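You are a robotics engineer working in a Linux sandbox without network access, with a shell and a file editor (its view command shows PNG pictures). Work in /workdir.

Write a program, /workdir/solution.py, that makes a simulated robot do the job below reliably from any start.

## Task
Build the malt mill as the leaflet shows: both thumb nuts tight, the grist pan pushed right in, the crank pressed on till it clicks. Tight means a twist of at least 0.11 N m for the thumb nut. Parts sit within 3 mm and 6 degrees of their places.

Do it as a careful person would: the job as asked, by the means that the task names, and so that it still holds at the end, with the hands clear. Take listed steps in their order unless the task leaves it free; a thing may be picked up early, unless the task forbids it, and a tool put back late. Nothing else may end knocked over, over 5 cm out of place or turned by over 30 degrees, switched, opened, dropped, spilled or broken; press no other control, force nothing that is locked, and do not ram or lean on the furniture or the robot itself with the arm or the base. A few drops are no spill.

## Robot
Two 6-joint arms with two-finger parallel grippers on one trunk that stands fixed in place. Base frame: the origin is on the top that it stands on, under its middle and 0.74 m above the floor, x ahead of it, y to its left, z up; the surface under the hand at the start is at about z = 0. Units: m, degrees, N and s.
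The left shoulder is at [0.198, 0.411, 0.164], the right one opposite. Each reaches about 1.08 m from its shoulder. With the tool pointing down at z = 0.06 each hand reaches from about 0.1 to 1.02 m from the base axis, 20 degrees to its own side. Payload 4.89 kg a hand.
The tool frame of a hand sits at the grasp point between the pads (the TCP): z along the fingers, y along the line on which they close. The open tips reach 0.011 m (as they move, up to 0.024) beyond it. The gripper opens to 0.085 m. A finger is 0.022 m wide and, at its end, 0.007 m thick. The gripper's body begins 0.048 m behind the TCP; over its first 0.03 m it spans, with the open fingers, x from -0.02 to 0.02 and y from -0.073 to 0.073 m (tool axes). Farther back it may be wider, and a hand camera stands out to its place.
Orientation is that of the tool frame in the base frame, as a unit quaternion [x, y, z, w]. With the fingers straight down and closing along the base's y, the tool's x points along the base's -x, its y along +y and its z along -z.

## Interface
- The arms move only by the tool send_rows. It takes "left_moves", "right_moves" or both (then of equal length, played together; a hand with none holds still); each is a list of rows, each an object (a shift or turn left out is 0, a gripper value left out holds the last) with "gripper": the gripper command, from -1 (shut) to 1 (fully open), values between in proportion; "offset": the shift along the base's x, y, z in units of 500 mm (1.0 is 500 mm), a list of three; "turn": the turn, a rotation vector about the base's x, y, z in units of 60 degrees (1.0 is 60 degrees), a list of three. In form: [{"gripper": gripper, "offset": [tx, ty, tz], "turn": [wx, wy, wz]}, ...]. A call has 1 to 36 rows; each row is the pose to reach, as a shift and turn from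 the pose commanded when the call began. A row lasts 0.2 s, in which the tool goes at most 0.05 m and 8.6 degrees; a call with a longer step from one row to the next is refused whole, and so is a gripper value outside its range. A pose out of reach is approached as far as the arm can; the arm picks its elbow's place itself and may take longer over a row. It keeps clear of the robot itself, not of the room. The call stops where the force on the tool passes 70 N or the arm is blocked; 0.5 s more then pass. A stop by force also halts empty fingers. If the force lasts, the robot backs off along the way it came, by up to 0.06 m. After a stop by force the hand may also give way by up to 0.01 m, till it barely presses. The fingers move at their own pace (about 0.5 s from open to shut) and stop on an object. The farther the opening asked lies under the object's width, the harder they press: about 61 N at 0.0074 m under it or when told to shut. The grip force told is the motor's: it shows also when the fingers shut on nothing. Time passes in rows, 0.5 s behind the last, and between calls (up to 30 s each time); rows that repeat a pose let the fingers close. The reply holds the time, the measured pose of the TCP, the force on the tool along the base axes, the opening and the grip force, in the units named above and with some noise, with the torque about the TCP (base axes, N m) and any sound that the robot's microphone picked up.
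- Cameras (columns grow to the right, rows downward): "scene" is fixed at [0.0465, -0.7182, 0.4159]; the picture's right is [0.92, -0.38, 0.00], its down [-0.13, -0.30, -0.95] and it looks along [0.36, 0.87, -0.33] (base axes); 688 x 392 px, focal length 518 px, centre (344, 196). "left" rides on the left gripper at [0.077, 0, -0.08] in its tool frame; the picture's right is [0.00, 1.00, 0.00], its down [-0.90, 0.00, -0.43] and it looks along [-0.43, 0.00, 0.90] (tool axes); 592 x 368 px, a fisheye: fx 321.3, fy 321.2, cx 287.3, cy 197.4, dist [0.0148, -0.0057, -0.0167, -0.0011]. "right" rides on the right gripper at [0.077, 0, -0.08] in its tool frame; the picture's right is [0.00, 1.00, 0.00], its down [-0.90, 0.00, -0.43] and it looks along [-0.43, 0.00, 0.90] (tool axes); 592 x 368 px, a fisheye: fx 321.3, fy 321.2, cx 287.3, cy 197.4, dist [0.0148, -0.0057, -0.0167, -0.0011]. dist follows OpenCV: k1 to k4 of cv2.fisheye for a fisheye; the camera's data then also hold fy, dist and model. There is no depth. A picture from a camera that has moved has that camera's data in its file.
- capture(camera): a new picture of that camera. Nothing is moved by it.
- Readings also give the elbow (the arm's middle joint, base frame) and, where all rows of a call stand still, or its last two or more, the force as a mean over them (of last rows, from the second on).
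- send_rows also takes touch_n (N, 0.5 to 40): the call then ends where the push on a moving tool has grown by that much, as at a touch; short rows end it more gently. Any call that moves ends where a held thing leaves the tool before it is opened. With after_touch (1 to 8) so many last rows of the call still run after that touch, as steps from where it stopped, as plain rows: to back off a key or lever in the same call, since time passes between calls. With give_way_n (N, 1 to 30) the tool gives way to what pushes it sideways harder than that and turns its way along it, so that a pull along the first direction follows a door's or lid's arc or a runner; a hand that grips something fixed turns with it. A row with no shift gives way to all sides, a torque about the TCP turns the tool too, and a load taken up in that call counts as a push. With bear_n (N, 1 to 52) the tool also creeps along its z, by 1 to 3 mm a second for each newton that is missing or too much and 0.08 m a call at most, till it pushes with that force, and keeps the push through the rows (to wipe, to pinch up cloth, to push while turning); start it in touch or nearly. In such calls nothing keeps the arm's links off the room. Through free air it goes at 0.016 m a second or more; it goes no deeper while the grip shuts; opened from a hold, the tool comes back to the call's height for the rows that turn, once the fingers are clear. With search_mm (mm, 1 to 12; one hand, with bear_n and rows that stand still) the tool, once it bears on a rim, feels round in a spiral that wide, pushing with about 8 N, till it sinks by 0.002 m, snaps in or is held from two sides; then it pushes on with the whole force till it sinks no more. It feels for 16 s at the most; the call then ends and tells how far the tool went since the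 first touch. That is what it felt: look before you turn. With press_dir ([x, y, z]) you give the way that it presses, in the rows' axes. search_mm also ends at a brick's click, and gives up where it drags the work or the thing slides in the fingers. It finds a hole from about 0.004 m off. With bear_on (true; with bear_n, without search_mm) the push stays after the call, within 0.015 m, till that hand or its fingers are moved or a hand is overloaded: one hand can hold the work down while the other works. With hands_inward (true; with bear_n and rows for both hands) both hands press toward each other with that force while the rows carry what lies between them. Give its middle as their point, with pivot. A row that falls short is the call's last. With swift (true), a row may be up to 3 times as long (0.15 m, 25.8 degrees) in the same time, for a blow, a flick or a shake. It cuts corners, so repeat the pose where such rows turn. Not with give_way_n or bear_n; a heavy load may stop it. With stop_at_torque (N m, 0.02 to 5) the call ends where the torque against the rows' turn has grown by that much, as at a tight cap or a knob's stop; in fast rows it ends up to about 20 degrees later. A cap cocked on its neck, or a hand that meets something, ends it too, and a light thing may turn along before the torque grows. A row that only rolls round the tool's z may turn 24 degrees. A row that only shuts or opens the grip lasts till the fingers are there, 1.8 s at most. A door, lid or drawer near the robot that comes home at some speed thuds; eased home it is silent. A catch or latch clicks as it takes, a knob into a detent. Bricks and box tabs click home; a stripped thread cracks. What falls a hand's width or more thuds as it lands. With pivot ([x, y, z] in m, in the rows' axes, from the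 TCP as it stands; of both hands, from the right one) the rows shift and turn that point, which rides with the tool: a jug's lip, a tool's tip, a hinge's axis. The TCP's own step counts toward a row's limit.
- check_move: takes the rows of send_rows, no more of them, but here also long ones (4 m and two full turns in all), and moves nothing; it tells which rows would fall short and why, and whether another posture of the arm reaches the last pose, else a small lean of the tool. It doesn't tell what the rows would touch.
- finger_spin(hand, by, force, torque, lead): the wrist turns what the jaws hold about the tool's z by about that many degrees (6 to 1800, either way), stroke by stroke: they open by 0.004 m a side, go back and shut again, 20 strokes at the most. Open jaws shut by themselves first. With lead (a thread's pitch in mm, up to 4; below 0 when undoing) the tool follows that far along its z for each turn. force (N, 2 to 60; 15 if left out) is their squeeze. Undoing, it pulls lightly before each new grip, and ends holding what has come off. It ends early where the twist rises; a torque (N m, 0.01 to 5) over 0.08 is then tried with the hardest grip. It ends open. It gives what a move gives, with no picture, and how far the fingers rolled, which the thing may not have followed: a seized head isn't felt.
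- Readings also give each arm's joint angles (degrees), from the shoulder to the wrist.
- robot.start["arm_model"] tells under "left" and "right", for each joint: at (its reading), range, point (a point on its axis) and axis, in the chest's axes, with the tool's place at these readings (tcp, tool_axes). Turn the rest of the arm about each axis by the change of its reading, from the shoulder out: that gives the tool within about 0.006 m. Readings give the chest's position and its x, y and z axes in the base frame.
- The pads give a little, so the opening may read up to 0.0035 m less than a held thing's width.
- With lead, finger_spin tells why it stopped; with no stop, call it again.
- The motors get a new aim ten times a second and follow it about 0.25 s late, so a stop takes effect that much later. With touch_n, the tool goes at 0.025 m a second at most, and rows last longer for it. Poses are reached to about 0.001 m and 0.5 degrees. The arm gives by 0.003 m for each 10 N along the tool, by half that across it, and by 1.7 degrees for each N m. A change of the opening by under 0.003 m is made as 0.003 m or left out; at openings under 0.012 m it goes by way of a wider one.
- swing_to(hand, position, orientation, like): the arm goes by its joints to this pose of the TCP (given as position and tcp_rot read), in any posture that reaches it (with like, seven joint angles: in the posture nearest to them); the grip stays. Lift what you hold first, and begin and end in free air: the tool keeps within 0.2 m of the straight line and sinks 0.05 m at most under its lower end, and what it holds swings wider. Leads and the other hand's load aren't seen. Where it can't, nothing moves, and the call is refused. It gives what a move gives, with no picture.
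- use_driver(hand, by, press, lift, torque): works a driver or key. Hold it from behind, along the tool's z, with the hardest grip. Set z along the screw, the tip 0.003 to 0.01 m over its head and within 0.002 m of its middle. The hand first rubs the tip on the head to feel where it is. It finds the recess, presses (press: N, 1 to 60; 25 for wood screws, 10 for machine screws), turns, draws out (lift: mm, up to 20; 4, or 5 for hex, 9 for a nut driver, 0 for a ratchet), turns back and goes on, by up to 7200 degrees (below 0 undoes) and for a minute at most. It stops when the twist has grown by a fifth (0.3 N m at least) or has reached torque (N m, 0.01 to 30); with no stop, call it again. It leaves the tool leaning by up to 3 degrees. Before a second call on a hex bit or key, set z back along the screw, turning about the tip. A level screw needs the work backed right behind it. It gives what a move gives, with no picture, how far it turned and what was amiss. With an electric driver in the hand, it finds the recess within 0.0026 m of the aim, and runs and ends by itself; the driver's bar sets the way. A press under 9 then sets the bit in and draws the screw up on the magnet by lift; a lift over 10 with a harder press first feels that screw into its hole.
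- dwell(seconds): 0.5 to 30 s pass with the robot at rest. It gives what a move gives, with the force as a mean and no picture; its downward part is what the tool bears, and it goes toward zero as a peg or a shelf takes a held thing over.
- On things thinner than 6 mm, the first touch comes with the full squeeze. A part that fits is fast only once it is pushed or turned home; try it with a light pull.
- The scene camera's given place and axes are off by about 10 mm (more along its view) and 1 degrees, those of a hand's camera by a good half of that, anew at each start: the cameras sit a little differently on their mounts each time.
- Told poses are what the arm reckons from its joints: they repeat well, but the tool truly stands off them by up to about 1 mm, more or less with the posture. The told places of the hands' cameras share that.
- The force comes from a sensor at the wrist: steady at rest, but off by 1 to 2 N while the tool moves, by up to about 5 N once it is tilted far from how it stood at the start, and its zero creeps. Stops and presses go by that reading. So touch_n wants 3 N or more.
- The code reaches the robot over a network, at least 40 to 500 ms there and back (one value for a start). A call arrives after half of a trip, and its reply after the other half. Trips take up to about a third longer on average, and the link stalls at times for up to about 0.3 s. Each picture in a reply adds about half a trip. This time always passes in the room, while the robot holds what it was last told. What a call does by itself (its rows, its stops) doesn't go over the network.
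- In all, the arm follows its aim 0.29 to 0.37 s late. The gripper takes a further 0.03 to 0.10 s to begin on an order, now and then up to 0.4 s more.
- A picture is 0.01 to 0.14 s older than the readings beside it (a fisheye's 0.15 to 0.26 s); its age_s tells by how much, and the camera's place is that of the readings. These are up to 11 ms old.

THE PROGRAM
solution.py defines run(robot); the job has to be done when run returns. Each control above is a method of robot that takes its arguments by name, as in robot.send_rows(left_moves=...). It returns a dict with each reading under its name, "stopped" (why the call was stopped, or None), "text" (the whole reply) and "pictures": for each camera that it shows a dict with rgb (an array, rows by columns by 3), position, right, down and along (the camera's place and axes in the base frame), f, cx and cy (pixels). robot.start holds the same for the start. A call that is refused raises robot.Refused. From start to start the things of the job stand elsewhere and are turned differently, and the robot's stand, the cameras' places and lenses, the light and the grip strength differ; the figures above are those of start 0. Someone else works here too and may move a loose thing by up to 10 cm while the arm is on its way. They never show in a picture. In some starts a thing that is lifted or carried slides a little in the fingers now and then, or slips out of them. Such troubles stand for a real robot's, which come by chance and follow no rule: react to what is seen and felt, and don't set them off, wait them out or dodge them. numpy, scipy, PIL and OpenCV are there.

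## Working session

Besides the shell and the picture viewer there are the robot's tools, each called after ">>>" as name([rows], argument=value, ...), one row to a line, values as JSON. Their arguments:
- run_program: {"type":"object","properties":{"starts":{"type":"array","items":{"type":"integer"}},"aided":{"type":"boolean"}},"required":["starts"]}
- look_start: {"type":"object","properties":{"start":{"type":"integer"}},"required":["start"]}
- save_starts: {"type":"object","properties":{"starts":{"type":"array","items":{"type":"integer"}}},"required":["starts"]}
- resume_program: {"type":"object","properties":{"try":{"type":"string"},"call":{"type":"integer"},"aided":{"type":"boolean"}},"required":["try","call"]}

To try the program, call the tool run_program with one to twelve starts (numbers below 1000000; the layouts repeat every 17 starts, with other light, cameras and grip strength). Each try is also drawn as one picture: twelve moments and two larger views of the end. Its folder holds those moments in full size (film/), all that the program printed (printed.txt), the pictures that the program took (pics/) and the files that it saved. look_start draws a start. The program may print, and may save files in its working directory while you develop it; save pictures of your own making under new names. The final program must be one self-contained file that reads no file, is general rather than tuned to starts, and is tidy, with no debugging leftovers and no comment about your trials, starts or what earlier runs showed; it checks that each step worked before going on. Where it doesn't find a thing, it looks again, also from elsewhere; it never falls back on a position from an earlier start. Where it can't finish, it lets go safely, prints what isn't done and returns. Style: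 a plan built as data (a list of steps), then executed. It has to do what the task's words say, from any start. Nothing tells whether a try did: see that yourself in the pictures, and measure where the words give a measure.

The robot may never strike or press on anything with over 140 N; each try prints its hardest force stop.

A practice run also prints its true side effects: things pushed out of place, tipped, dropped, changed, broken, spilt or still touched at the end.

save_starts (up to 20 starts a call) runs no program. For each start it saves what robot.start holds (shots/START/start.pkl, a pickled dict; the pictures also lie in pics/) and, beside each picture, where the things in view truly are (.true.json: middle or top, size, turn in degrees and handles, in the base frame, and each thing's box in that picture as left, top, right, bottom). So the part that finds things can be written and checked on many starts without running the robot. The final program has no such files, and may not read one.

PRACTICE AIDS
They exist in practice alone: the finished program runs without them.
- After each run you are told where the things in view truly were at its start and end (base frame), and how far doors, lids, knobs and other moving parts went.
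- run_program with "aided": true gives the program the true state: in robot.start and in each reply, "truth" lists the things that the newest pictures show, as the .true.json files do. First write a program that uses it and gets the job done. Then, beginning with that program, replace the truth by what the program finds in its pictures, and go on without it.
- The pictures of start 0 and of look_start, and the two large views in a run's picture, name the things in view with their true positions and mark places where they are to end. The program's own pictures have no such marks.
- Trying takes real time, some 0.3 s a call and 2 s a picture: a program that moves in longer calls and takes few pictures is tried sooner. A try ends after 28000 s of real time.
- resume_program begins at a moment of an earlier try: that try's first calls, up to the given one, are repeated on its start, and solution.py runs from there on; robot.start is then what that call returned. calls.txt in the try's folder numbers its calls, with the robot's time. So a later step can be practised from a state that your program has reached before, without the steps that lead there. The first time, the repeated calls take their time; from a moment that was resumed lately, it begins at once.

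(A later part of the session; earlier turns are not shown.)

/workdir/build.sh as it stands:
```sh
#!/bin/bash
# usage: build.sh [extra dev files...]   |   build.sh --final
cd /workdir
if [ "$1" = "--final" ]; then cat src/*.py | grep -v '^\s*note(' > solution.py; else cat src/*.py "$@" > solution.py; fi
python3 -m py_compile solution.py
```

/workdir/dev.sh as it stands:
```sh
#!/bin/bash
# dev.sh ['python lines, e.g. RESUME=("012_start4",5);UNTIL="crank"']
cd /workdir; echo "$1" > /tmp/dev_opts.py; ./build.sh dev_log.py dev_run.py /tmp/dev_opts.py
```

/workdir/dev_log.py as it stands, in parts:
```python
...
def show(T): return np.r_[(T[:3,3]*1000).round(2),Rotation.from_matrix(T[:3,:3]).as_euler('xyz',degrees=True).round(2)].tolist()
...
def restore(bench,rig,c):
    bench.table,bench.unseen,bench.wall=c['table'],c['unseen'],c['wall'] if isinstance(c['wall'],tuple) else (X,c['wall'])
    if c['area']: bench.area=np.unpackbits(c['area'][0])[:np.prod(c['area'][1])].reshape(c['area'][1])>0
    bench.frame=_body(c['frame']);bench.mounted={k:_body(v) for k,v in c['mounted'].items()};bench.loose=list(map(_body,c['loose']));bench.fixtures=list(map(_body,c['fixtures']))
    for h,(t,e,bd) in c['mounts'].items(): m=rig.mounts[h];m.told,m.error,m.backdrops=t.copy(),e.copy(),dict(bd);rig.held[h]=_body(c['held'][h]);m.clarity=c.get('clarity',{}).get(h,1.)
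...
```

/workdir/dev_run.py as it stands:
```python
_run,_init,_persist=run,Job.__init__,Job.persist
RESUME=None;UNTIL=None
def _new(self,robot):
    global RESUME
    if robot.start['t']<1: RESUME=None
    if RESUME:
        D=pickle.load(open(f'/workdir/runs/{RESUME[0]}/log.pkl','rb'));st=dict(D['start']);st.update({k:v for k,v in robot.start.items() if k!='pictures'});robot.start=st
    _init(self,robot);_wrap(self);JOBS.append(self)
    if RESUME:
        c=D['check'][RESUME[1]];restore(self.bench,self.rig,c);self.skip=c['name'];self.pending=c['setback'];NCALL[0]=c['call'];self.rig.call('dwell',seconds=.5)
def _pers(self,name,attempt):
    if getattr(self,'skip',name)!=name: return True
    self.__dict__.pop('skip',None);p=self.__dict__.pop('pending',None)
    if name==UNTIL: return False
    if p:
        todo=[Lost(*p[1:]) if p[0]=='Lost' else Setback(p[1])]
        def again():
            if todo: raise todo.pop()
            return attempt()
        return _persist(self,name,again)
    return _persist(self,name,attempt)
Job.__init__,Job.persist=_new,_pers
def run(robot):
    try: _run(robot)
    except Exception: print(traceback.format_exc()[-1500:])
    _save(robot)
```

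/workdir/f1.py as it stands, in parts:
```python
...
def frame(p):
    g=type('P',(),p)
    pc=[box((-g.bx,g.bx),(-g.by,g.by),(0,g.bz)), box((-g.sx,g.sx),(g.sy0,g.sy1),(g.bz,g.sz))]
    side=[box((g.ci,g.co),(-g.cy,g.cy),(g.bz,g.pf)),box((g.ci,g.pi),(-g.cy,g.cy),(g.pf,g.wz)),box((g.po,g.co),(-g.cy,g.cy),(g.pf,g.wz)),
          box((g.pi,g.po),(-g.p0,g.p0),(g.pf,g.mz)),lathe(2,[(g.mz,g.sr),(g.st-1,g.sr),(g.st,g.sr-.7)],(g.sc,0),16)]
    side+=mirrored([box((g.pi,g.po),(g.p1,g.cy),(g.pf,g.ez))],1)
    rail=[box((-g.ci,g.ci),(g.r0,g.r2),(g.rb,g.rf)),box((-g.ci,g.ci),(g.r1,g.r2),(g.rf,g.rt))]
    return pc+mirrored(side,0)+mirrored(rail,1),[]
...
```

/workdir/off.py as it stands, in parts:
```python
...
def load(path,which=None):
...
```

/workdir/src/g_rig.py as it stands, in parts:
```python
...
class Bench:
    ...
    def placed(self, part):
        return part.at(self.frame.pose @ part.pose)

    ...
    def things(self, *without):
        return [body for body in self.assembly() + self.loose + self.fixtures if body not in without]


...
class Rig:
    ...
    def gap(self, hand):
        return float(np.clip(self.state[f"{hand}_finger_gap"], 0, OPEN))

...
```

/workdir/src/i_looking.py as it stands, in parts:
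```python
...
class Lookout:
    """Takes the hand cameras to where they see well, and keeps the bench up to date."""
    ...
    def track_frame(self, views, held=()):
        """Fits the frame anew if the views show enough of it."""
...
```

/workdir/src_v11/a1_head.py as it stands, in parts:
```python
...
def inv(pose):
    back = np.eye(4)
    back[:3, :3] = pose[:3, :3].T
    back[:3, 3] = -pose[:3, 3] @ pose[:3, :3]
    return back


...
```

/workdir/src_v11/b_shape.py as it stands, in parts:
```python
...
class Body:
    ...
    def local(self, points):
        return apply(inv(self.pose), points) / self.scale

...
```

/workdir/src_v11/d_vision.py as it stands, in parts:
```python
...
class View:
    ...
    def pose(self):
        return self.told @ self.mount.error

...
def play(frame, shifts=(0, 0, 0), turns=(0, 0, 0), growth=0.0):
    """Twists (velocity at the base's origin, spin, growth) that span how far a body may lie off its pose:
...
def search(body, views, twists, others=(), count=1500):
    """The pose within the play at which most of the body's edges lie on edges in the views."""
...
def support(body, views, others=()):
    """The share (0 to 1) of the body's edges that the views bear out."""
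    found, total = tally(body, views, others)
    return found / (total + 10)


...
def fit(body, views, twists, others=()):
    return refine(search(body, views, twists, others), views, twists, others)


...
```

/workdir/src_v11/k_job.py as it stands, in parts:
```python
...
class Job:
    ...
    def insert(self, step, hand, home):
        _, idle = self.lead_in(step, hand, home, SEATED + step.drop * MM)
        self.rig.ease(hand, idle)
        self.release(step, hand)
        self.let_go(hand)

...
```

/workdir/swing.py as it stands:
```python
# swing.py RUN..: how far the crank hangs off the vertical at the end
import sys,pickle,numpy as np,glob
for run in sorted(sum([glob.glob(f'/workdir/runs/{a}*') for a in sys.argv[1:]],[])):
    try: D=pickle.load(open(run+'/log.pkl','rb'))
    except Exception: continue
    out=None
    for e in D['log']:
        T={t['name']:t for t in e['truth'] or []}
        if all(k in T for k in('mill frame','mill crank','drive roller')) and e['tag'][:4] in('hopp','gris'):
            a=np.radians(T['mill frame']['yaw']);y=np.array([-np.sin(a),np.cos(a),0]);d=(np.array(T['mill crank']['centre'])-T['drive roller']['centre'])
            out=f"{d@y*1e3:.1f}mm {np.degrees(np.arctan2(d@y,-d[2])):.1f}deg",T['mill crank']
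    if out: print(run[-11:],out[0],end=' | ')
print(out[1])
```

```bash
cd /workdir && ./dev.sh ''
```

```text
(no output)
```

>>> run_program(starts=[68,71,74,75,76,79,82,84], aided=true)

```text
start 68: the program ran to its end; ended at 1913 s after 599 calls; force stops 0; side effects: none; picture: runs/045_start68/film.png
truly, at the start (base frame, m): mill frame middle [0.294, 0.238, 0.064], turned -12.0 degrees; bronze bearing middle [0.131, 0.58, 0.016], turned -20.0 degrees; bronze bearing middle [0.224, 0.389, 0.016], turned -75.0 degrees; bronze bearing middle [0.17, 0.231, 0.016], turned -157.0 degrees; bronze bearing middle [0.272, 0.551, 0.016], turned -73.0 degrees; drive roller middle [0.416, -0.058, 0.02], turned 5.0 degrees; idle roller middle [0.483, -0.039, 0.02], turned -175.0 degrees; keeper bar middle [0.201, 0.601, 0.01], turned 77.0 degrees; keeper bar middle [0.365, 0.549, 0.01], turned -6.0 degrees; malt hopper middle [0.548, 0.293, 0.051], turned -86.0 degrees; grist pan middle [0.487, 0.56, 0.02], turned -107.0 degrees; thumb nut middle [0.326, 0.03, 0.008], turned 127.0 degrees; thumb nut middle [0.209, 0.02, 0.008], turned 148.0 degrees; mill crank middle [0.309, -0.173, 0.011], turned 21.0 degrees; roller cradle middle [0.449, -0.042, 0.005], turned -85.0 degrees; leaflet middle [0.652, -0.106, 0.125], turned -93.0 degrees
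truly, at the end (base frame, m): mill frame middle [0.315, 0.238, 0.064], turned -11.0 degrees; bronze bearing middle [0.368, 0.212, 0.095], turned 169.0 degrees; bronze bearing middle [0.255, 0.234, 0.095], turned 169.0 degrees; bronze bearing middle [0.374, 0.241, 0.095], turned -11.0 degrees; drive roller middle [0.323, 0.221, 0.095], turned -101.0 degrees; keeper bar middle [0.37, 0.226, 0.111], turned 169.0 degrees; keeper bar middle [0.259, 0.249, 0.111], turned -14.0 degrees; malt hopper middle [0.314, 0.238, 0.133], turned -11.0 degrees; grist pan middle [0.313, 0.228, 0.038], turned -11.0 degrees; mill crank middle [0.424, 0.201, 0.062], turned 81.0 degrees
crank: the fingers didn't close on the crank as they should
crank: the crank isn't where it was seen
The malt mill is built.
real 1798

start 71: the program ran to its end; ended at 1941 s after 669 calls; force stops 0; side effects: none; picture: runs/045_start71/film.png
truly, at the start (base frame, m): mill frame middle [0.175, -0.01, 0.063], turned -81.0 degrees; bronze bearing middle [0.407, 0.102, 0.014], turned 31.0 degrees; bronze bearing middle [0.088, 0.186, 0.014], turned 67.0 degrees; bronze bearing middle [0.276, 0.126, 0.014], turned 4.0 degrees; bronze bearing middle [0.315, 0.378, 0.014], turned -136.0 degrees; drive roller middle [0.366, -0.1, 0.018], turned 0.0 degrees; idle roller middle [0.437, -0.087, 0.018], turned 180.0 degrees; keeper bar middle [0.45, 0.045, 0.007], turned 22.0 degrees; keeper bar middle [0.299, 0.266, 0.007], turned 150.0 degrees; malt hopper middle [0.428, 0.241, 0.049], turned 152.0 degrees; grist pan middle [0.405, 0.446, 0.018], turned 18.0 degrees; thumb nut middle [0.117, -0.177, 0.005], turned -147.0 degrees; thumb nut middle [0.227, -0.175, 0.005], turned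 84.0 degrees; mill crank middle [0.262, -0.306, 0.008], turned 40.0 degrees; leaflet middle [0.62, -0.323, 0.126], turned -92.0 degrees; roller cradle middle [0.402, -0.087, 0.002], turned -90.0 degrees
truly, at the end (base frame, m): mill frame middle [0.201, -0.057, 0.063], turned -67.0 degrees; bronze bearing middle [0.209, -0.118, 0.095], turned 113.0 degrees; bronze bearing middle [0.163, -0.008, 0.095], turned 113.0 degrees; drive roller middle [0.192, -0.074, 0.095], turned -157.0 degrees; idle roller middle [0.215, -0.051, 0.095], turned 23.0 degrees; keeper bar middle [0.178, -0.002, 0.112], turned -68.0 degrees; keeper bar middle [0.223, -0.112, 0.112], turned 113.0 degrees; malt hopper middle [0.2, -0.057, 0.135], turned 112.0 degrees; grist pan middle [0.189, -0.061, 0.036], turned -67.0 degrees; thumb nut middle [0.178, -0.002, 0.131], turned -170.0 degrees; thumb nut middle [0.223, -0.112, 0.131], turned -1.0 degrees; mill crank middle [0.233, -0.173, 0.061], turned -166.0 degrees
front right bearing: a part slipped out of the fingers
right keeper bar: a part slipped out of the fingers
right thumb nut: a part slipped out of the fingers
hopper: it doesn't go in
grist pan right in: the pan sits off its place
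The malt mill is built.
real 2060

start 74: the program ran to its end; ended at 1674 s after 572 calls; force stops 0; side effects: none; picture: runs/045_start74/film.png
truly, at the start (base frame, m): mill frame middle [0.274, -0.03, 0.056], turned -77.0 degrees; bronze bearing middle [0.099, -0.011, 0.008], turned -91.0 degrees; bronze bearing middle [0.091, 0.107, 0.008], turned 126.0 degrees; bronze bearing middle [0.337, 0.189, 0.008], turned 149.0 degrees; bronze bearing middle [0.162, -0.048, 0.008], turned -112.0 degrees; drive roller middle [0.431, -0.225, 0.012], turned -18.0 degrees; idle roller middle [0.499, -0.234, 0.012], turned 162.0 degrees; keeper bar middle [0.306, 0.3, 0.002], turned -61.0 degrees; keeper bar middle [0.515, 0.003, 0.002], turned 47.0 degrees; malt hopper middle [0.255, 0.175, 0.043], turned 8.0 degrees; grist pan middle [0.589, 0.324, 0.012], turned -91.0 degrees; thumb nut middle [0.186, -0.229, 0.0], turned 30.0 degrees; thumb nut middle [0.312, -0.285, 0.0], turned 125.0 degrees; mill crank middle [0.213, -0.302, 0.003], turned 4.0 degrees; leaflet middle [0.666, -0.301, 0.123], turned -88.0 degrees; roller cradle middle [0.467, -0.224, -0.003], turned -108.0 degrees
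truly, at the end (base frame, m): mill frame middle [0.272, -0.027, 0.056], turned -62.0 degrees; drive roller middle [0.264, -0.044, 0.086], turned -153.0 degrees; idle roller middle [0.286, -0.02, 0.086], turned 27.0 degrees; keeper bar middle [0.299, -0.077, 0.102], turned -62.0 degrees; keeper bar middle [0.246, 0.024, 0.102], turned 116.0 degrees; malt hopper middle [0.272, -0.026, 0.125], turned 118.0 degrees; grist pan middle [0.262, -0.031, 0.03], turned -62.0 degrees; thumb nut middle [0.299, -0.077, 0.121], turned -169.0 degrees; thumb nut middle [0.246, 0.024, 0.121], turned -135.0 degrees; mill crank middle [0.312, -0.135, 0.054], turned -168.0 degrees
right keeper bar: a part slipped out of the fingers
hopper: a part slipped out of the fingers
The malt mill is built.
real 1642

start 75: the program ran to its end; ended at 1799 s after 584 calls; force stops 0; side effects: none; picture: runs/045_start75/film.png
truly, at the start (base frame, m): mill frame middle [0.093, -0.141, 0.055], turned 91.0 degrees; bronze bearing middle [0.237, -0.196, 0.009], turned 132.0 degrees; bronze bearing middle [0.38, -0.068, 0.009], turned -132.0 degrees; bronze bearing middle [0.173, 0.019, 0.009], turned 57.0 degrees; bronze bearing middle [0.227, -0.135, 0.009], turned 43.0 degrees; drive roller middle [0.318, -0.324, 0.012], turned 23.0 degrees; idle roller middle [0.374, -0.286, 0.012], turned -157.0 degrees; keeper bar middle [0.271, 0.247, 0.003], turned 130.0 degrees; keeper bar middle [0.33, -0.128, 0.003], turned -158.0 degrees; malt hopper middle [0.37, 0.045, 0.042], turned -74.0 degrees; grist pan middle [0.498, 0.224, 0.013], turned -43.0 degrees; thumb nut middle [0.153, -0.291, 0.001], turned -18.0 degrees; thumb nut middle [0.042, -0.288, 0.001], turned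 32.0 degrees; mill crank middle [0.254, -0.529, 0.003], turned 21.0 degrees; leaflet middle [0.558, -0.365, 0.132], turned -84.0 degrees; roller cradle middle [0.343, -0.299, -0.002], turned -67.0 degrees
truly, at the end (base frame, m): mill frame middle [0.192, -0.116, 0.055], turned 91.0 degrees; bronze bearing middle [0.208, -0.171, 0.085], turned 91.0 degrees; drive roller middle [0.206, -0.104, 0.085], turned 1.0 degrees; idle roller middle [0.177, -0.117, 0.085], turned -179.0 degrees; keeper bar middle [0.193, -0.172, 0.1], turned 91.0 degrees; keeper bar middle [0.191, -0.061, 0.1], turned 91.0 degrees; malt hopper middle [0.193, -0.115, 0.122], turned -89.0 degrees; grist pan middle [0.202, -0.114, 0.029], turned 90.0 degrees; thumb nut middle [0.193, -0.171, 0.119], turned 80.0 degrees; thumb nut middle [0.191, -0.06, 0.119], turned 38.0 degrees; mill crank middle [0.202, -0.005, 0.053], turned -179.0 degrees
The malt mill is built.
real 1819

start 76: the program ran to its end; ended at 1789 s after 612 calls; force stops 0; side effects: none; picture: runs/045_start76/film.png
truly, at the start (base frame, m): mill frame middle [0.372, -0.132, 0.063], turned -166.0 degrees; bronze bearing middle [0.223, 0.12, 0.013], turned 143.0 degrees; bronze bearing middle [0.507, -0.159, 0.013], turned 68.0 degrees; bronze bearing middle [0.115, 0.158, 0.013], turned 163.0 degrees; bronze bearing middle [0.55, 0.095, 0.013], turned -16.0 degrees; drive roller middle [0.386, -0.418, 0.017], turned 19.0 degrees; idle roller middle [0.448, -0.382, 0.017], turned -161.0 degrees; keeper bar middle [0.063, -0.109, 0.007], turned 157.0 degrees; keeper bar middle [0.064, 0.085, 0.007], turned -90.0 degrees; malt hopper middle [0.441, 0.038, 0.049], turned -97.0 degrees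; grist pan middle [0.332, 0.256, 0.017], turned -30.0 degrees; thumb nut middle [0.214, -0.148, 0.005], turned 136.0 degrees; thumb nut middle [0.187, -0.353, 0.005], turned -8.0 degrees; mill crank middle [0.286, -0.543, 0.007], turned -3.0 degrees; leaflet middle [0.643, -0.487, 0.137], turned -92.0 degrees; roller cradle middle [0.415, -0.393, 0.002], turned -71.0 degrees
truly, at the end (base frame, m): mill frame middle [0.371, -0.132, 0.063], turned -165.0 degrees; bronze bearing middle [0.318, -0.163, 0.095], turned -164.0 degrees; bronze bearing middle [0.425, -0.101, 0.095], turned 15.0 degrees; drive roller middle [0.355, -0.12, 0.095], turned 105.0 degrees; idle roller middle [0.375, -0.147, 0.095], turned -75.0 degrees; keeper bar middle [0.429, -0.116, 0.112], turned -165.0 degrees; keeper bar middle [0.314, -0.147, 0.112], turned -164.0 degrees; malt hopper middle [0.37, -0.132, 0.135], turned -165.0 degrees; grist pan middle [0.367, -0.12, 0.035], turned -166.0 degrees; thumb nut middle [0.314, -0.147, 0.131], turned 70.0 degrees; thumb nut middle [0.429, -0.116, 0.131], turned -171.0 degrees; mill crank middle [0.252, -0.147, 0.061], turned 100.0 degrees; leaflet middle [0.643, -0.487, 0.137], turned -92.0 degrees
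left thumb nut: a part slipped out of the fingers
grist pan into the frame's mouth: the fingers didn't close on the pan as they should
The malt mill is built.
real 1755

start 79: the program ran to its end; ended at 1586 s after 530 calls; force stops 0; side effects: none; picture: runs/045_start79/film.png
truly, at the start (base frame, m): mill frame middle [0.345, 0.149, 0.054], turned -99.0 degrees; bronze bearing middle [0.33, 0.451, 0.009], turned -4.0 degrees; bronze bearing middle [0.158, 0.118, 0.009], turned 3.0 degrees; bronze bearing middle [0.373, 0.468, 0.009], turned 68.0 degrees; bronze bearing middle [0.239, 0.174, 0.009], turned 19.0 degrees; drive roller middle [0.373, -0.102, 0.013], turned -2.0 degrees; idle roller middle [0.438, -0.093, 0.013], turned 177.0 degrees; keeper bar middle [0.327, 0.295, 0.003], turned 97.0 degrees; keeper bar middle [0.209, 0.307, 0.003], turned 175.0 degrees; malt hopper middle [0.196, 0.581, 0.042], turned 83.0 degrees; grist pan middle [0.573, 0.334, 0.013], turned -171.0 degrees; thumb nut middle [0.116, 0.11, 0.001], turned -149.0 degrees; thumb nut middle [0.274, -0.095, 0.001], turned 103.0 degrees; mill crank middle [0.271, -0.163, 0.004], turned 2.0 degrees; leaflet middle [0.609, -0.034, 0.124], turned -83.0 degrees; roller cradle middle [0.406, -0.092, -0.001], turned -93.0 degrees
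truly, at the end (base frame, m): mill frame middle [0.345, 0.15, 0.054], turned -99.0 degrees; bronze bearing middle [0.339, 0.206, 0.084], turned -99.0 degrees; bronze bearing middle [0.322, 0.098, 0.084], turned 81.0 degrees; drive roller middle [0.329, 0.141, 0.084], turned 171.0 degrees; idle roller middle [0.359, 0.148, 0.084], turned -9.0 degrees; keeper bar middle [0.336, 0.095, 0.099], turned 81.0 degrees; keeper bar middle [0.353, 0.204, 0.099], turned 80.0 degrees; malt hopper middle [0.345, 0.15, 0.12], turned -98.0 degrees; grist pan middle [0.335, 0.151, 0.029], turned -98.0 degrees; thumb nut middle [0.353, 0.203, 0.117], turned -178.0 degrees; mill crank middle [0.314, 0.044, 0.052], turned 167.0 degrees
rear left bearing: the drive roller seems to have been moved
The malt mill is built.
real 1541

start 82: the program ran to its end; ended at 2100 s after 662 calls; force stops 0; side effects: none; picture: runs/045_start82/film.png
truly, at the start (base frame, m): mill frame middle [0.353, 0.153, 0.061], turned 97.0 degrees; bronze bearing middle [0.255, 0.351, 0.016], turned 98.0 degrees; bronze bearing middle [0.208, 0.21, 0.016], turned -11.0 degrees; bronze bearing middle [0.032, 0.124, 0.016], turned 52.0 degrees; bronze bearing middle [0.211, 0.158, 0.016], turned -12.0 degrees; drive roller middle [0.287, -0.05, 0.019], turned -27.0 degrees; idle roller middle [0.35, -0.069, 0.019], turned 153.0 degrees; keeper bar middle [0.007, 0.313, 0.01], turned -81.0 degrees; keeper bar middle [0.098, 0.269, 0.01], turned 137.0 degrees; malt hopper middle [0.355, 0.374, 0.049], turned 90.0 degrees; grist pan middle [0.1, 0.571, 0.019], turned 79.0 degrees; thumb nut middle [0.221, 0.091, 0.008], turned 86.0 degrees; thumb nut middle [0.147, -0.045,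 0.008], turned -121.0 degrees; mill crank middle [0.079, -0.105, 0.01], turned 2.0 degrees; leaflet middle [0.549, -0.144, 0.125], turned -81.0 degrees; roller cradle middle [0.321, -0.054, 0.005], turned -117.0 degrees
truly, at the end (base frame, m): mill frame middle [0.355, 0.15, 0.061], turned 126.0 degrees; bronze bearing middle [0.334, 0.203, 0.091], turned 126.0 degrees; drive roller middle [0.36, 0.167, 0.091], turned 36.0 degrees; idle roller middle [0.344, 0.141, 0.091], turned -144.0 degrees; keeper bar middle [0.323, 0.195, 0.106], turned 126.0 degrees; keeper bar middle [0.388, 0.105, 0.106], turned 125.0 degrees; malt hopper middle [0.354, 0.149, 0.128], turned 126.0 degrees; grist pan middle [0.363, 0.156, 0.036], turned 126.0 degrees; thumb nut middle [0.387, 0.105, 0.124], turned 1.0 degrees; thumb nut middle [0.323, 0.194, 0.124], turned -173.0 degrees; mill crank middle [0.302, 0.247, 0.059], turned 32.0 degrees
front right bearing: the hopper seems to have been moved
front right bearing: it doesn't go in
drive roller: the pan seems to have been moved
The malt mill is built.
real 2142

start 84: the program ran to its end; ended at 2088 s after 654 calls; force stops 0; side effects: none; picture: runs/045_start84/film.png
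truly, at the start (base frame, m): mill frame middle [0.339, -0.181, 0.065], turned -175.0 degrees; bronze bearing middle [0.244, 0.113, 0.016], turned 125.0 degrees; bronze bearing middle [0.185, -0.006, 0.016], turned 146.0 degrees; bronze bearing middle [0.163, -0.179, 0.016], turned 176.0 degrees; bronze bearing middle [0.134, 0.23, 0.016], turned 93.0 degrees; drive roller middle [0.419, -0.449, 0.02], turned 36.0 degrees; idle roller middle [0.467, -0.397, 0.02], turned -144.0 degrees; keeper bar middle [0.349, 0.046, 0.01], turned 176.0 degrees; keeper bar middle [0.297, 0.004, 0.01], turned -129.0 degrees; malt hopper middle [0.519, 0.053, 0.052], turned 74.0 degrees; grist pan middle [0.451, 0.252, 0.02], turned -98.0 degrees; thumb nut middle [0.162, -0.309, 0.008], turned 170.0 degrees; thumb nut middle [0.281, -0.384, 0.008], turned -131.0 degrees; mill crank middle [0.236, -0.474, 0.011], turned 3.0 degrees
truly, at the end (base frame, m): mill frame middle [0.343, -0.179, 0.065], turned -176.0 degrees; bronze bearing middle [0.403, -0.19, 0.097], turned -176.0 degrees; drive roller middle [0.33, -0.165, 0.097], turned 94.0 degrees; idle roller middle [0.344, -0.195, 0.097], turned -86.0 degrees; keeper bar middle [0.285, -0.183, 0.113], turned -175.0 degrees; malt hopper middle [0.343, -0.179, 0.136], turned 4.0 degrees; grist pan middle [0.341, -0.169, 0.038], turned -176.0 degrees; thumb nut middle [0.285, -0.184, 0.132], turned 14.0 degrees; mill crank middle [0.225, -0.172, 0.063], turned 92.0 degrees; roller cradle middle [0.439, -0.418, 0.005], turned -54.0 degrees
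rear left bearing: a part slipped out of the fingers
rear left bearing: a part slipped out of the fingers
front left bearing: the keeper bar seems to have been moved
front left bearing: the keeper bar isn't where it was seen
right keeper bar: a part slipped out of the fingers
hopper: a part slipped out of the fingers
The malt mill is built.
real 2054
```

```bash
cd /workdir; cp -r src src_v12; python3 verdict.py 045 | cut -c1-250; python3 swing.py 045 | cut -c1-260; grep -l leant runs/045*/trace.txt; grep -n -B14 "SETBACK.*off its" runs/045_start71/trace.txt | cut -c1-170; grep -n -A22 "SETBACK.*off its" runs/045_start71/trace.txt | grep '#' | cut -c1-170
```

```text
045_start68 13 of 13 crank0[-0.5, -0.5, 0.5]y2t90 pan0[-0.1, -0.0, -0.1]y0t0
045_start71 13 of 13 crank0[0.3, -0.2, 0.1]y-9t90 pan0[-1.0, -2.0, -0.6]y0t0
045_start74 13 of 13 crank0[0.3, -0.4, 0.9]y-16t90 pan0[-1.2, -0.6, 0.1]y0t0
045_start75 13 of 13 crank0[-0.1, 2.6, 0.5]y0t90 pan0[1.8, -0.2, -0.9]y-1t0
045_start76 13 of 13 crank0[-0.9, -0.6, 0.7]y-5t90 pan0[0.8, -2.0, -0.8]y-1t0
045_start79 13 of 13 crank0[0.1, 0.4, 0.3]y-4t90 pan0[0.6, -0.3, -0.4]y1t0
045_start82 13 of 13 crank0[-0.5, 0.4, -0.1]y-4t90 pan0[0.2, -0.2, -0.7]y0t0
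045_start84 13 of 13 crank0[-0.3, 0.2, -0.1]y-2t90 pan0[1.3, 0.3, -1.1]y0t0
045_start68 -0.4mm -0.6deg | 045_start71 -0.9mm -1.6deg | 045_start74 -0.3mm -0.6deg | 045_start75 2.3mm 4.1deg | 045_start76 -0.6mm -1.0deg | 045_start79 0.4mm 0.6deg | 045_start82 -0.1mm -0.2deg | 045_start84 -0.3mm -0.6deg | {'name': 'mill crank', 'centre':
2006-   # load [-0.06,-0.04,0.13,-0.01,-0.03,-0.02] 0.484 0.483 
2007-   # frame [0.78,0.66,-0.22,0.0,0.0,0.08] 0.457
2008-637 t1841.5  {'right_moves': 2} [71.9, -110.1, 61.3] F[-0.2, -1.5, 0.6] gap16.0 g72.8
2009-638 t1847.7  {'right_moves': 27, 'touch_n': 4} [128.3, -86.7, 61.3] F[-0.4, -1.4, 1.3] gap16.0 g72.7 {'stopped in row 27 (right hand)': "the force on the tool change
2010-   # off [-0.54, 3.04, 2.76]
2011-639 t1849.0  {'right_moves': 3, 'touch_n': 3} [128.3, -86.7, 60.3] F[0.3, -0.9, 2.0] gap16.0 g72.6 {'stopped in row 3 (right hand)': "the force on the tool changed b
2012-640 t1850.1  {'right_moves': 1} [128.3, -86.8, 60.2] F[0.4, -1.0, 1.6] gap20.8 g0.2
2013-641 t1852.0  {'right_moves': 6} [111.6, -93.2, 90.5] F[0.7, -1.5, 0.5] gap20.8 g0.1
2014-642 capture right [208]
2015-   # frame [-0.17,0.11,0.11,0.0,0.0,0.39] 0.423
2016-   # seated pan 1 [-0.19,0.02,-0.02,0.17,0.03,-0.21] [0.71,-4.7,-1.92,-3.35,-0.36,-1.05] [0.232, 0.31]
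2017-   # frame [-0.04,-0.02,0.05,0.0,0.0,0.13] 0.43
2018-   # seated pan 1 [-0.2,0.02,-0.02,0.18,0.03,-0.24] [0.62,-4.39,-1.68,-3.07,-0.41,-1.06] [0.223, 0.311]
2019-   # checked ASTRAY 
2020:   # SETBACK the pan sits off its place
2020:   # SETBACK the pan sits off its place
2021-   # == grist pan right in cp21 call 642 real 1996
2029-   # inspected pan [197.07,-60.28,13.34,-3.07,-0.41,-68.58] moved [0.001,0.201] 0.345 [42.0] 0.9810000061988831
2030-   # transfer pan right grist pan right in 4.684 tilt 26.93 30.0 
2038-   # seen [0.5,-1.4,-0.08,-0.01,0.04,-0.79] 0.363 0.9890000224113464
2042-   # held [-0.36,0.54,-0.98,-0.09,0.02,0.03] 0.223 gap 16.0 15.512
```

```bash
cd /workdir && grep -n -B62 "SETBACK it doesn" runs/045_start71/trace.txt | grep '#' | cut -c1-120; echo; grep -n -B58 "SETBACK it doesn" runs/045_start82/trace.txt | grep '#' | cut -c1-120; cat > /tmp/t.py <<'EOF'
import sys,pickle,glob,numpy as np
for run in sorted(glob.glob('/workdir/runs/04[45]*')):
    D=pickle.load(open(run+'/log.pkl','rb'));o=[]
    for n in ('roller cradle','leaflet'):
        L=[t for e in D['log'] for t in e['truth'] or [] if t['name']==n]
        o.append((round(np.linalg.norm(np.subtract(L[0]['centre'],L[-1]['centre']))*1e3),L[-1]['yaw']-L[0]['yaw']))
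    print(run[-2:],o,end=' ')
EOF
python3 /tmp/t.py
```

```text
1850-   # frame [-3.09,-0.05,0.03,0.0,0.0,0.32] 0.551
1851-   # seated crank 1 [0.37,-0.35,0.03,-0.08,-0.06,-0.1] [0.38,-0.38,0.76,-0.13,0.08,-0.05] [0.57, 0.578]
1852-   # checked  
1853-   # == hopper cp17 call 533 real 1661
1859-   # inspected hopper [429.71,240.53,-3.07,0.0,0.0,152.17] moved [0.0,0.126] 0.449 [156.0, 154.0] 0.995999991893768
1860-   # transfer hopper right hopper 0.549 tilt 0.0 0.0 
1863-   # seen [-0.56,0.07,0.0,0.0,0.0,0.08] 0.633 0.9940000176429749
1867-   # held [-0.2,0.13,-0.24,-0.17,0.14,-0.12] 0.599 gap 2.7 2.896
1871-   # load [1.34,-0.2,8.82,0.56,0.89,0.18] 0.111 0.382 SLID
1872-   # frame [0.14,-0.43,-0.21,0.0,0.0,-0.05] 0.659
1875-   # load [-0.69,0.23,3.96,0.21,-0.85,-0.31] 0.449 0.683 
1876-   # frame [0.1,0.05,0.43,0.0,0.0,-0.04] 0.549
1879-   # off [-0.39, -0.08, 10.01]
1881-   # off [0.76, -1.52, 9.31]
1886-   # load [-0.6,0.23,3.68,0.18,-1.1,-0.31] 0.416 0.633 
1887-   # frame [0.27,0.19,-0.2,0.0,0.0,0.04] 0.587
1890-   # off [0.04, -0.69, 10.21]
1892-   # off [-1.39, -1.84, 4.01]
1895-   # load [-0.57,0.21,3.7,0.15,-1.02,-0.31] 0.463 0.628 
1896-   # frame [-0.04,-0.16,0.35,0.0,0.0,-0.07] 0.625
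1899-   # off [0.4, 0.04, 9.76]
1901-   # off [0.48, 1.3, 9.36]
1905:   # SETBACK it doesn't go in

572-   # == front right bearing cp7 call 214 real 643
577-   # inspected hopper [355.83,373.23,-0.11,0.0,0.0,89.99] moved [0.0,0.053] 0.586 [242.0, 241.0] 0.9909999966621399
582-   # inspected bearing [255.64,351.16,-0.11,0.0,0.0,-82.23] moved [0.0,179.342] 0.406 [65.0, 65.0] 1.0
583-   # transfer bearing right front right bearing 2.487 tilt 15.0 15.0 
589-   # seen [-0.3,-0.01,0.0,0.0,0.0,0.27] 0.35 1.0
593-   # held [0.43,-0.4,-0.42,0.33,0.02,-0.52] 0.382 gap 14.9 14.73
597-   # load [2.26,-0.3,-3.73,-0.27,11.43,-0.23] 0.181 0.378 SLID
598-   # frame [0.27,-0.03,-0.08,0.0,0.0,-0.08] 0.593
601-   # load [1.44,0.21,-1.18,-0.27,-2.88,0.08] 0.34 0.418 
602-   # frame [0.06,-0.09,-0.11,0.0,0.0,0.01] 0.545
605-   # off [0.19, -0.12, 16.11]
607-   # off [-1.62, -1.29, 16.21]
611-   # load [-0.37,-0.08,1.05,0.38,-5.89,-0.14] 0.337 0.524 SLID
612-   # frame [0.04,-0.0,-0.31,0.0,0.0,0.0] 0.543
615-   # off [-0.0, -0.25, 14.71]
617-   # off [-1.51, -3.23, 15.21]
621-   # load [0.04,-0.02,-0.02,0.05,-0.26,-0.01] 0.487 0.488 
622-   # frame [-0.15,-0.01,0.32,0.0,0.0,0.01] 0.59
625-   # off [0.21, 0.21, 14.49]
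627-   # off [1.95, -2.01, 14.59]
630:   # SETBACK it doesn't go in
61 [(0, 0.0), (0, 0.0)] 62 [(1, 0.0), (0, 0.0)] 63 [(1, 0.0), (0, 0.0)] 64 [(0, 0.0), (0, 0.0)] 65 [(0, 0.0), (0, 0.0)] 66 [(1, 0.0), (0, 0.0)] 67 [(2, 3.0), (0, 0.0)] 73 [(0, 0.0), (0, 0.0)] 68 [(0, 0.0), (0, 0.0)] 71 [(0, 0.0), (0, 0.0)] 74 [(2, -1.0), (0, 0.0)] 75 [(2, 1.0), (0, 0.0)] 76 [(1, 0.0), (0, 0.0)] 79 [(1, 0.0), (0, 0.0)] 82 [(0, 0.0), (0, 0.0)] 84 [(0, 0.0), (0, 0.0)] 
```

```bash
cd /workdir && cat > /tmp/t.py <<'EOF'
import sys,pickle,glob,re,numpy as np
for run in sorted(glob.glob('/workdir/runs/04[45]*')):
    D=pickle.load(open(run+'/log.pkl','rb'));F=D['end']['frame'][1];L=open(run+'/trace.txt').read().split('\n')
    i=max(k for k,l in enumerate(L) if '# off' in l);o=[];p0=None
    for l in L[i-1:i+8]:
        m=re.search(r'\} (\[[^]]*\]) F(\[[^]]*\]) gap(\S+) g(\S+)',l)
        if m:
            p=np.array(eval(m[1]))@F[:3,:3];f=np.array(eval(m[2]))@F[:3,:3];p0=p if p0 is None else p0;o.append(f'{(p-p0)[1]:.1f}/{(p-p0)[2]:.1f}F{f[1]:.0f}')
            if float(m[4])<5: break
    s=[l for l in L if 'seated pan' in l][-1];s=re.findall(r'\[[^]]*\]',s)
    T={t['name']:t for e in D['log'][-2:] for t in e['truth']};sc=T['mill frame']['size'][0]/.1553
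    d=(np.subtract(T['grist pan']['centre'],T['mill frame']['centre'])@F[:3,:3])*1e3
    print(run[-2:],L[i][8:],*o,'seen y',eval(s[1])[1],'true back gap %.1f'%(54.8*sc-d[1]-T['grist pan']['size'][1]*500 if T['grist pan']['size'][1]>.11 else 54.8*sc-d[1]-T['grist pan']['size'][0]*500))
    if run[-2:] in('73','75','66'):
        o=[]
        for e in D['log']:
            T={t['name']:t for t in e['truth'] or []}
            if 'mill crank' in T and 'mill frame' in T and T['mill crank']['tilt']>45: o.append(round(((np.subtract(T['mill crank']['centre'],T['mill frame']['centre'])@F[:3,:3])*1e3)[1]+15.1*sc,1))
        print('   crank',*o)
EOF
python3 /tmp/t.py
```

```text
61  [-0.2, 0.42, 2.74] 0.0/0.0F-1 -0.3/-0.9F0 -0.2/-1.0F0 seen y -3.97 true back gap -0.0
62  [0.12, 1.66, 2.66] 0.0/0.0F-1 -0.0/0.1F0 0.1/0.1F-0 seen y -2.52 true back gap 1.9
63  [-0.39, 0.25, 3.74] 0.0/0.0F-2 0.1/-3.7F0 0.1/-3.7F-0 seen y -0.26 true back gap 1.7
64  [0.75, 0.3, 4.04] 0.0/0.0F-2 -0.0/-0.2F-2 0.3/-0.6F-2 seen y -5.35 true back gap 0.7
65  [0.21, 1.96, 3.24] 0.0/0.0F-0 0.1/-3.1F1 0.1/-3.1F1 seen y 0.65 true back gap -0.0
66  [0.47, 2.04, 2.99] 0.0/0.0F-1 0.2/-2.9F0 0.2/-2.9F1 seen y -3.94 true back gap 0.8
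   crank -220.2 -220.2 -220.2 -220.2 -220.2 -220.2 -220.2 -220.2 -220.2 -220.2 -220.2 -220.2 -220.2 -220.2 -220.2 -220.2 -220.2 -220.2 -220.2 -220.2 -220.2 -220.2 -220.2 -220.2 -220.2 -220.2 -220.2 -220.2 -220.2 -220.2 -220.2 -220.2 -220.2 -220.2 -220.2 -219.5 -219.2 -219.2 -219.2 -219.2 -219.2 -219.2 -219.2 -219.2 -219.2 -219.2 -219.2 -219.2 -219.2 -219.2 -219.2 -219.2 -219.2 -219.2 -219.2 -219.2 -219.2 -219.2 -219.2 -219.2 -219.2 -219.2 -219.2 -219.2 -219.2 -219.2 -219.2 -219.2 -219.2 -219.2 -219.2 -219.2 -219.2 -219.2 -219.2 -219.2 -219.2 -219.2 -219.4 -217.2 -217.2 -217.2 -217.2 -217.2 -217.2 -217.2 -217.2 -217.2 -217.2 -217.2 -217.2 -217.2 -217.2 -217.2 -217.2 -217.2 -217.2 -217.2 -217.2 -217.2 -217.2 -217.2 -217.2 -217.2 -217.2 -217.2 -217.2 -217.2 -217.2 -217.2 -217.2 -217.2 -217.2 -217.2 -217.2 -217.2 -217.2 -217.2 -217.2 -217.2 -217.2 -217.2 -217.2 -216.5 -216.5 -216.5 -216.5 -216.5 -216.5 32.1 32.1 32.1 0.1 0.1 0.1 0.1 0.1 0.1 0.1 0.1 0.1 0.1 0.1 0.1 0.1 0.1 0.1 0.1 0.1 0.1 0.1 0.1 0.1 0.1 0.1 0.1 0.1 0.1 0.1 0.1 0.1 0.1 0.1
67  [0.05, 0.01, 2.48] 0.0/0.0F-1 -0.1/-0.6F-1 0.0/-0.4F-1 seen y -4.21 true back gap 2.1
73  [-0.16, 0.5, 3.17] 0.0/0.0F0 -0.3/-3.4F1 -0.2/-3.4F1 seen y -4.15 true back gap 1.1
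   crank -364.5 -364.5 -364.5 -364.5 -364.5 -364.5 -364.5 -364.5 -364.5 -364.5 -364.5 -364.5 -364.5 -364.5 -364.5 -364.5 -364.5 -364.5 -364.5 -364.5 -364.5 -364.5 -364.5 -364.5 -364.5 -364.5 -364.5 -364.5 -364.5 -364.5 -364.5 -364.5 -364.5 -364.5 -364.5 -364.5 -364.5 -364.5 -364.5 -364.5 -364.5 -364.5 -364.5 -364.5 -364.5 -364.5 -364.5 -364.5 -364.5 -364.5 -364.5 -364.5 -364.5 -364.5 -364.5 -364.5 -364.5 -364.5 -364.5 -364.5 -364.5 -364.5 -364.5 -364.5 -364.5 -364.5 -364.5 -364.5 -364.5 -364.5 -364.5 -364.5 -364.5 -364.5 -364.5 -364.5 -364.5 -364.5 -364.5 -364.5 -364.5 -364.5 -364.5 -364.5 -364.5 -364.5 -364.5 -364.5 -364.5 -364.5 -364.5 -364.5 -364.5 -364.5 -364.5 -364.5 -364.5 -364.5 -364.5 -364.5 -364.5 -364.5 -364.5 -364.5 -364.5 -364.5 -364.5 -364.5 -364.5 -364.5 -364.5 -364.5 -364.5 -364.5 -364.5 -364.5 -364.5 -364.5 -364.5 -364.5 -364.5 -364.5 -364.5 -364.5 -364.5 -364.5 -364.5 -364.5 -377.0 -377.0 -377.0 -377.0 -377.0 -377.0 -377.0 -377.0 -376.0 32.6 31.7 31.7 -2.0 -2.0 -2.0 -2.0 -2.0 -2.0 -2.0 -2.0 -2.0 -2.0 -2.0 -2.0 -2.0 -2.0 -2.0 -2.0 -2.0 -2.0 -2.0 -2.0 -2.0 -2.0 -2.0 -2.0 -2.0 -2.0 -2.0 -2.0 -2.0 -2.0 -2.0 -2.0 -2.0 -2.0 -2.0
68  [0.56, 0.78, 3.02] 0.0/0.0F-2 -0.1/-3.4F-1 -0.1/-3.4F-1 seen y -1.53 true back gap 0.4
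71  [-0.24, -3.58, 2.65] 0.0/0.0F-1 0.8/-1.4F-0 0.7/-1.5F-0 seen y -1.12 true back gap 2.4
74  [-0.19, -0.22, 2.66] 0.0/0.0F-1 0.0/-2.0F-0 0.1/-2.0F-0 seen y -4.55 true back gap 1.1
75  [0.08, 1.74, 3.5] 0.0/0.0F-1 -0.1/-3.3F0 -0.1/-3.4F0 seen y 0.28 true back gap 0.5
   crank -141.6 -141.6 -141.6 -141.6 -141.6 -141.6 -141.6 -141.6 -141.6 -141.6 -141.6 -141.6 -141.6 -141.6 -141.6 -141.6 -141.6 -141.6 -141.6 -141.6 -141.6 -141.6 -141.6 -141.6 -141.6 -141.6 -141.6 -141.6 -141.6 -141.6 -141.6 -141.6 -141.6 -141.6 -141.6 -141.6 -141.6 -141.6 -141.6 -141.6 -141.6 -141.6 -141.6 -141.6 -141.6 -141.6 -141.6 -141.6 -141.6 -141.6 -141.6 -141.6 -141.6 -141.6 -141.6 -141.6 -141.6 -141.6 -141.6 -141.6 -141.6 -141.6 -42.3 -42.3 -42.3 -42.3 -42.3 -42.3 -42.3 -42.3 -42.3 -42.3 -42.3 -42.3 -42.3 -42.3 -42.3 -42.3 -42.3 -42.3 -42.3 -42.3 -42.3 -42.3 -42.3 -42.3 -42.3 -42.3 -42.3 -42.3 -42.3 -42.3 -42.3 -42.3 -42.3 -42.3 -42.3 -42.3 -42.3 -42.3 -42.3 -42.3 -42.3 -42.3 -42.3 -42.3 -42.3 -42.3 -42.3 -42.3 -42.3 -42.3 -42.3 -42.3 -42.3 -42.3 -42.3 -42.3 -42.3 -42.3 -42.3 -42.3 -42.3 -42.3 -42.3 -42.3 -42.3 -42.3 -42.3 -42.3 -42.3 -42.3 -42.3 -42.3 -42.3 -43.3 32.0 33.0 33.0 3.2 3.2 3.2 3.2 3.2 3.2 3.2 3.2 3.2 3.2 3.2 3.2 3.2 3.2 3.2 3.2 3.2 3.2 3.2 3.2 3.2 3.2 3.2 3.2 3.2 3.2 3.2 3.2
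76  [-0.18, 2.21, 2.9] 0.0/0.0F1 -0.2/-1.0F2 -0.2/-1.0F2 seen y -0.7 true back gap 2.8
79  [0.46, 0.93, 2.3] 0.0/0.0F2 -0.2/-1.0F2 -0.3/-1.0F2 seen y -4.08 true back gap 0.8
82  [-0.14, 1.34, 2.79] 0.0/0.0F-1 -0.3/-1.2F-1 -0.2/-1.3F-0 seen y 0.43 true back gap 0.6
84  [-0.15, 0.49, 2.67] 0.0/0.0F-1 -0.1/-2.3F-1 0.5/-2.2F-0 seen y -3.14 true back gap 0.2
```

```bash
cd /workdir; for s in 045_start76 044_start67; do tail -24 runs/$s/trace.txt | grep -v capture | cut -c1-135 | head -17; done; grep -h "stopped in row" runs/045_start76/trace.txt | tail -1 | cut -c100-600
```

```text
599 t1759.7  {'left_moves': 1} [333.4, 1.6, 55.7] F[-0.8, -2.0, -0.2] gap16.4 g84.6
   # held [-1.03,0.72,0.33,0.09,0.12,0.43] 0.26 gap 16.4 15.571
   # load [-0.08,0.0,0.15,0.06,-0.04,-0.05] 0.452 0.454 
   # frame [-0.11,0.76,-0.3,0.0,0.0,-0.07] 0.397
602 t1761.2  {'left_moves': 2} [334.4, 1.3, 61.2] F[0.6, -2.0, -0.9] gap16.4 g84.8
603 t1767.3  {'left_moves': 27, 'touch_n': 4} [350.5, -57.1, 60.6] F[-0.6, -1.0, -0.5] gap15.9 g85.1 {'stopped in row 27 (left hand)': 
   # off [-0.18, 2.21, 2.9]
604 t1768.5  {'left_moves': 3, 'touch_n': 3} [350.5, -56.9, 59.6] F[-0.7, -2.6, 0.3] gap15.9 g84.6 {'stopped in row 3 (left hand)': "th
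605 t1769.7  {'left_moves': 1} [350.6, -56.9, 59.6] F[0.3, -2.0, -1.4] gap20.8 g0.0
606 t1771.6  {'left_moves': 6} [346.7, -40.0, 89.7] F[-0.5, -2.5, -1.2] gap20.8 g0.1
   # frame [0.08,0.06,0.04,0.0,0.0,-0.02] 0.409
   # seated pan 1 [-0.13,-0.13,-0.01,0.16,-0.05,0.1] [1.58,-3.78,2.69,0.67,0.31,-1.52] [0.259, 0.358]
608 t1779.7  {'left_moves': 34} [367.6, -26.7, 137.2] F[-0.7, -2.5, -0.9] gap20.8 g0.0
610 t1782.4  {'left_moves': 9} [367.0, -25.7, 136.0] F[-0.6, -4.0, -1.4] gap20.8 g0.0
   # frame [0.1,-0.16,0.15,0.0,0.0,0.17] 0.361
   # seated pan 3 [0.06,0.05,-0.04,0.13,-0.22,0.09] [2.19,-0.7,1.14,0.95,-1.56,-1.23] [0.198, 0.414]
   # checked  
633 t1898.2  {'left_moves': 5} [328.1, -18.0, 140.8] F[0.7, 0.4, -0.2] gap31.6 g0.0
635 t1901.0  {'left_moves': 4, 'touch_n': 9} [327.0, -17.8, 101.8] F[1.1, 0.8, -0.3] gap31.6 g0.1
   # seen [1.96,0.19,-0.04,-0.03,-0.05,-1.43] 0.363 0.4490000009536743
637 t1904.1  {'left_moves': 9, 'touch_n': 7} [327.9, -45.3, 59.2] F[1.1, 0.9, -0.4] gap31.6 g0.0
638 t1905.2  {'left_moves': 1} [327.8, -45.3, 59.2] F[0.7, 0.9, 0.0] gap16.4 g49.3
   # held [-0.12,0.13,-0.08,-0.22,0.16,0.05] 0.245 gap 16.4 15.285
   # load [0.0,0.03,-0.04,-0.02,0.03,0.05] 0.525 0.527 
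   # frame [0.82,1.4,-1.14,0.0,0.0,0.45] 0.444
641 t1906.7  {'left_moves': 1} [326.9, -46.6, 63.0] F[0.2, 0.5, 0.7] gap15.9 g50.0
642 t1912.4  {'left_moves': 26, 'touch_n': 4} [331.4, -103.7, 62.3] F[0.5, 1.3, 0.1] gap15.9 g49.9 {'stopped in row 26 (left hand)': "t
   # off [0.05, 0.01, 2.48]
643 t1913.6  {'left_moves': 3, 'touch_n': 3} [331.7, -103.6, 61.7] F[0.8, 1.1, 0.4] gap15.9 g50.6 {'stopped in row 3 (left hand)': "the
644 t1915.2  {'left_moves': 1} [331.7, -103.7, 61.9] F[1.0, 0.8, 0.0] gap20.8 g0.0
645 t1917.1  {'left_moves': 6} [330.0, -85.9, 92.2] F[0.8, 0.6, -0.8] gap20.8 g0.1
   # frame [0.27,-0.36,0.33,0.0,0.0,-0.15] 0.389
   # seated pan 1 [0.13,0.03,0.17,0.22,0.07,-0.2] [-1.8,-4.21,0.43,-0.78,0.83,1.11] [0.316, 0.323]
   # checked  
{'stopped in row 3 (left hand)': "the force on the tool changed by as much as was asked; the commanded pose now lies on the row's line, as far along as the tool got"}
```

```bash
cd /workdir && grep -n -A14 "^def play\|^def fit(" src/d_vision.py | cut -c1-170 | head -44; cat > /tmp/t.py <<'EOF'
import sys,re; sys.path.insert(0,'/workdir'); from off import *
for run in sorted(glob.glob('/workdir/runs/04[45]*')):
    L=open(run+'/trace.txt').read().split('\n');i=next(k for k,l in enumerate(L) if 'seated crank' in l);n=sum(' capture ' in l for l in L[:i])-1
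    D,rig,V=load(run.split('/')[-1],[n]);v=[V[n]];bench=rig.bench;restore(bench,rig,D['log'][n]['job']);Lookout(rig).track_frame(v)
    c=bench.placed(bench.mounted['crank']);others=[b for b in bench.things() if b.kind!='crank']
    s=fit(c,v,play(c.pose,(.5,1,.3),(12,0,0)),others);T={t['name']:t for t in D['log'][n]['truth']}
    y=((np.subtract(T['mill crank']['centre'],T['mill frame']['centre'])@bench.frame.pose[:3,:3])*1e3)[1]+15.1*c.scale
    print(run[-2:],'true %.1f seen %.1f ang %.1f sup %.2f'%(y,c.local(s.middle)[1]*1e3,show(inv(c.pose)@s.pose)[3],support(s,v,others)),end=' | ')
EOF
python3 /tmp/t.py
```

```text
220:def play(frame, shifts=(0, 0, 0), turns=(0, 0, 0), growth=0.0):
221-    """Twists (velocity at the base's origin, spin, growth) that span how far a body may lie off its pose:
222-    shifts (mm) along and turns (degrees) about the axes of a frame."""
223-    axes = frame[:3, :3].T
224-    spins = axes * np.radians(turns)[:, None]
225-    twists = np.r_[np.c_[axes * np.array(shifts)[:, None] * MM, np.zeros((3, 4))],
226-                   np.c_[np.cross(frame[:3, 3], spins), spins, np.zeros(3)], [[0, 0, 0, 0, 0, 0, growth]]]
227-    return twists[twists.any(1)]
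228-
229-
230-def flat_play(body, shifts, degrees):
231-    return play(shift(body.middle), (shifts, shifts, 0), (0, 0, degrees))
232-
233-
234-def twisted(body, twist):
--
301:def fit(body, views, twists, others=()):
302-    return refine(search(body, views, twists, others), views, twists, others)
303-
304-
305-def fit_in_fingers(body, view):
306-    """The best fit of the ways in which a body's weight can slide and swing it between the pads."""
307-    pads, across = view.tool, view.tool[:3, 1]
308-    down = unit(across * across[2] - Z)
309-    pads[:3, :3] = np.c_[np.cross(across, down), across, down]
310-    twists = play(pads, (1.5, 0.3, 6), (0.3, 12, 0.3))
311-    return max(fit(body, [view], twists), refine(body, [view], twists), key=lambda option: support(option, [view]))
312-
313-
314-def calibrate(body, views):
315-    """Fits the pose and scale of an upright body, and with them the mount of the camera that took the views."""
61 true -0.6 seen -0.6 ang -0.0 sup 0.54 | 62 true -0.7 seen -0.1 ang -0.0 sup 0.55 | 63 true 0.5 seen 0.6 ang -0.2 sup 0.58 | 64 true 0.2 seen 0.2 ang 0.2 sup 0.59 | 65 true 0.9 seen 0.3 ang -0.0 sup 0.49 | 66 true -0.5 seen -0.2 ang -0.1 sup 0.59 | 67 true -1.8 seen -0.8 ang -0.8 sup 0.64 | 73 true -1.9 seen -2.0 ang -3.0 sup 0.57 | 68 true -0.1 seen 0.3 ang 0.5 sup 0.60 | 71 true -0.3 seen -0.5 ang -0.2 sup 0.57 | 74 true 0.7 seen -0.1 ang -0.1 sup 0.66 | 75 true 3.5 seen 2.7 ang 4.7 sup 0.72 | 76 true -1.2 seen -0.5 ang -0.5 sup 0.54 | 79 true -0.7 seen -0.2 ang -0.2 sup 0.56 | 82 true 0.6 seen -0.0 ang -0.6 sup 0.56 | 84 true 0.2 seen -1.1 ang -0.2 sup 0.44 | 
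```

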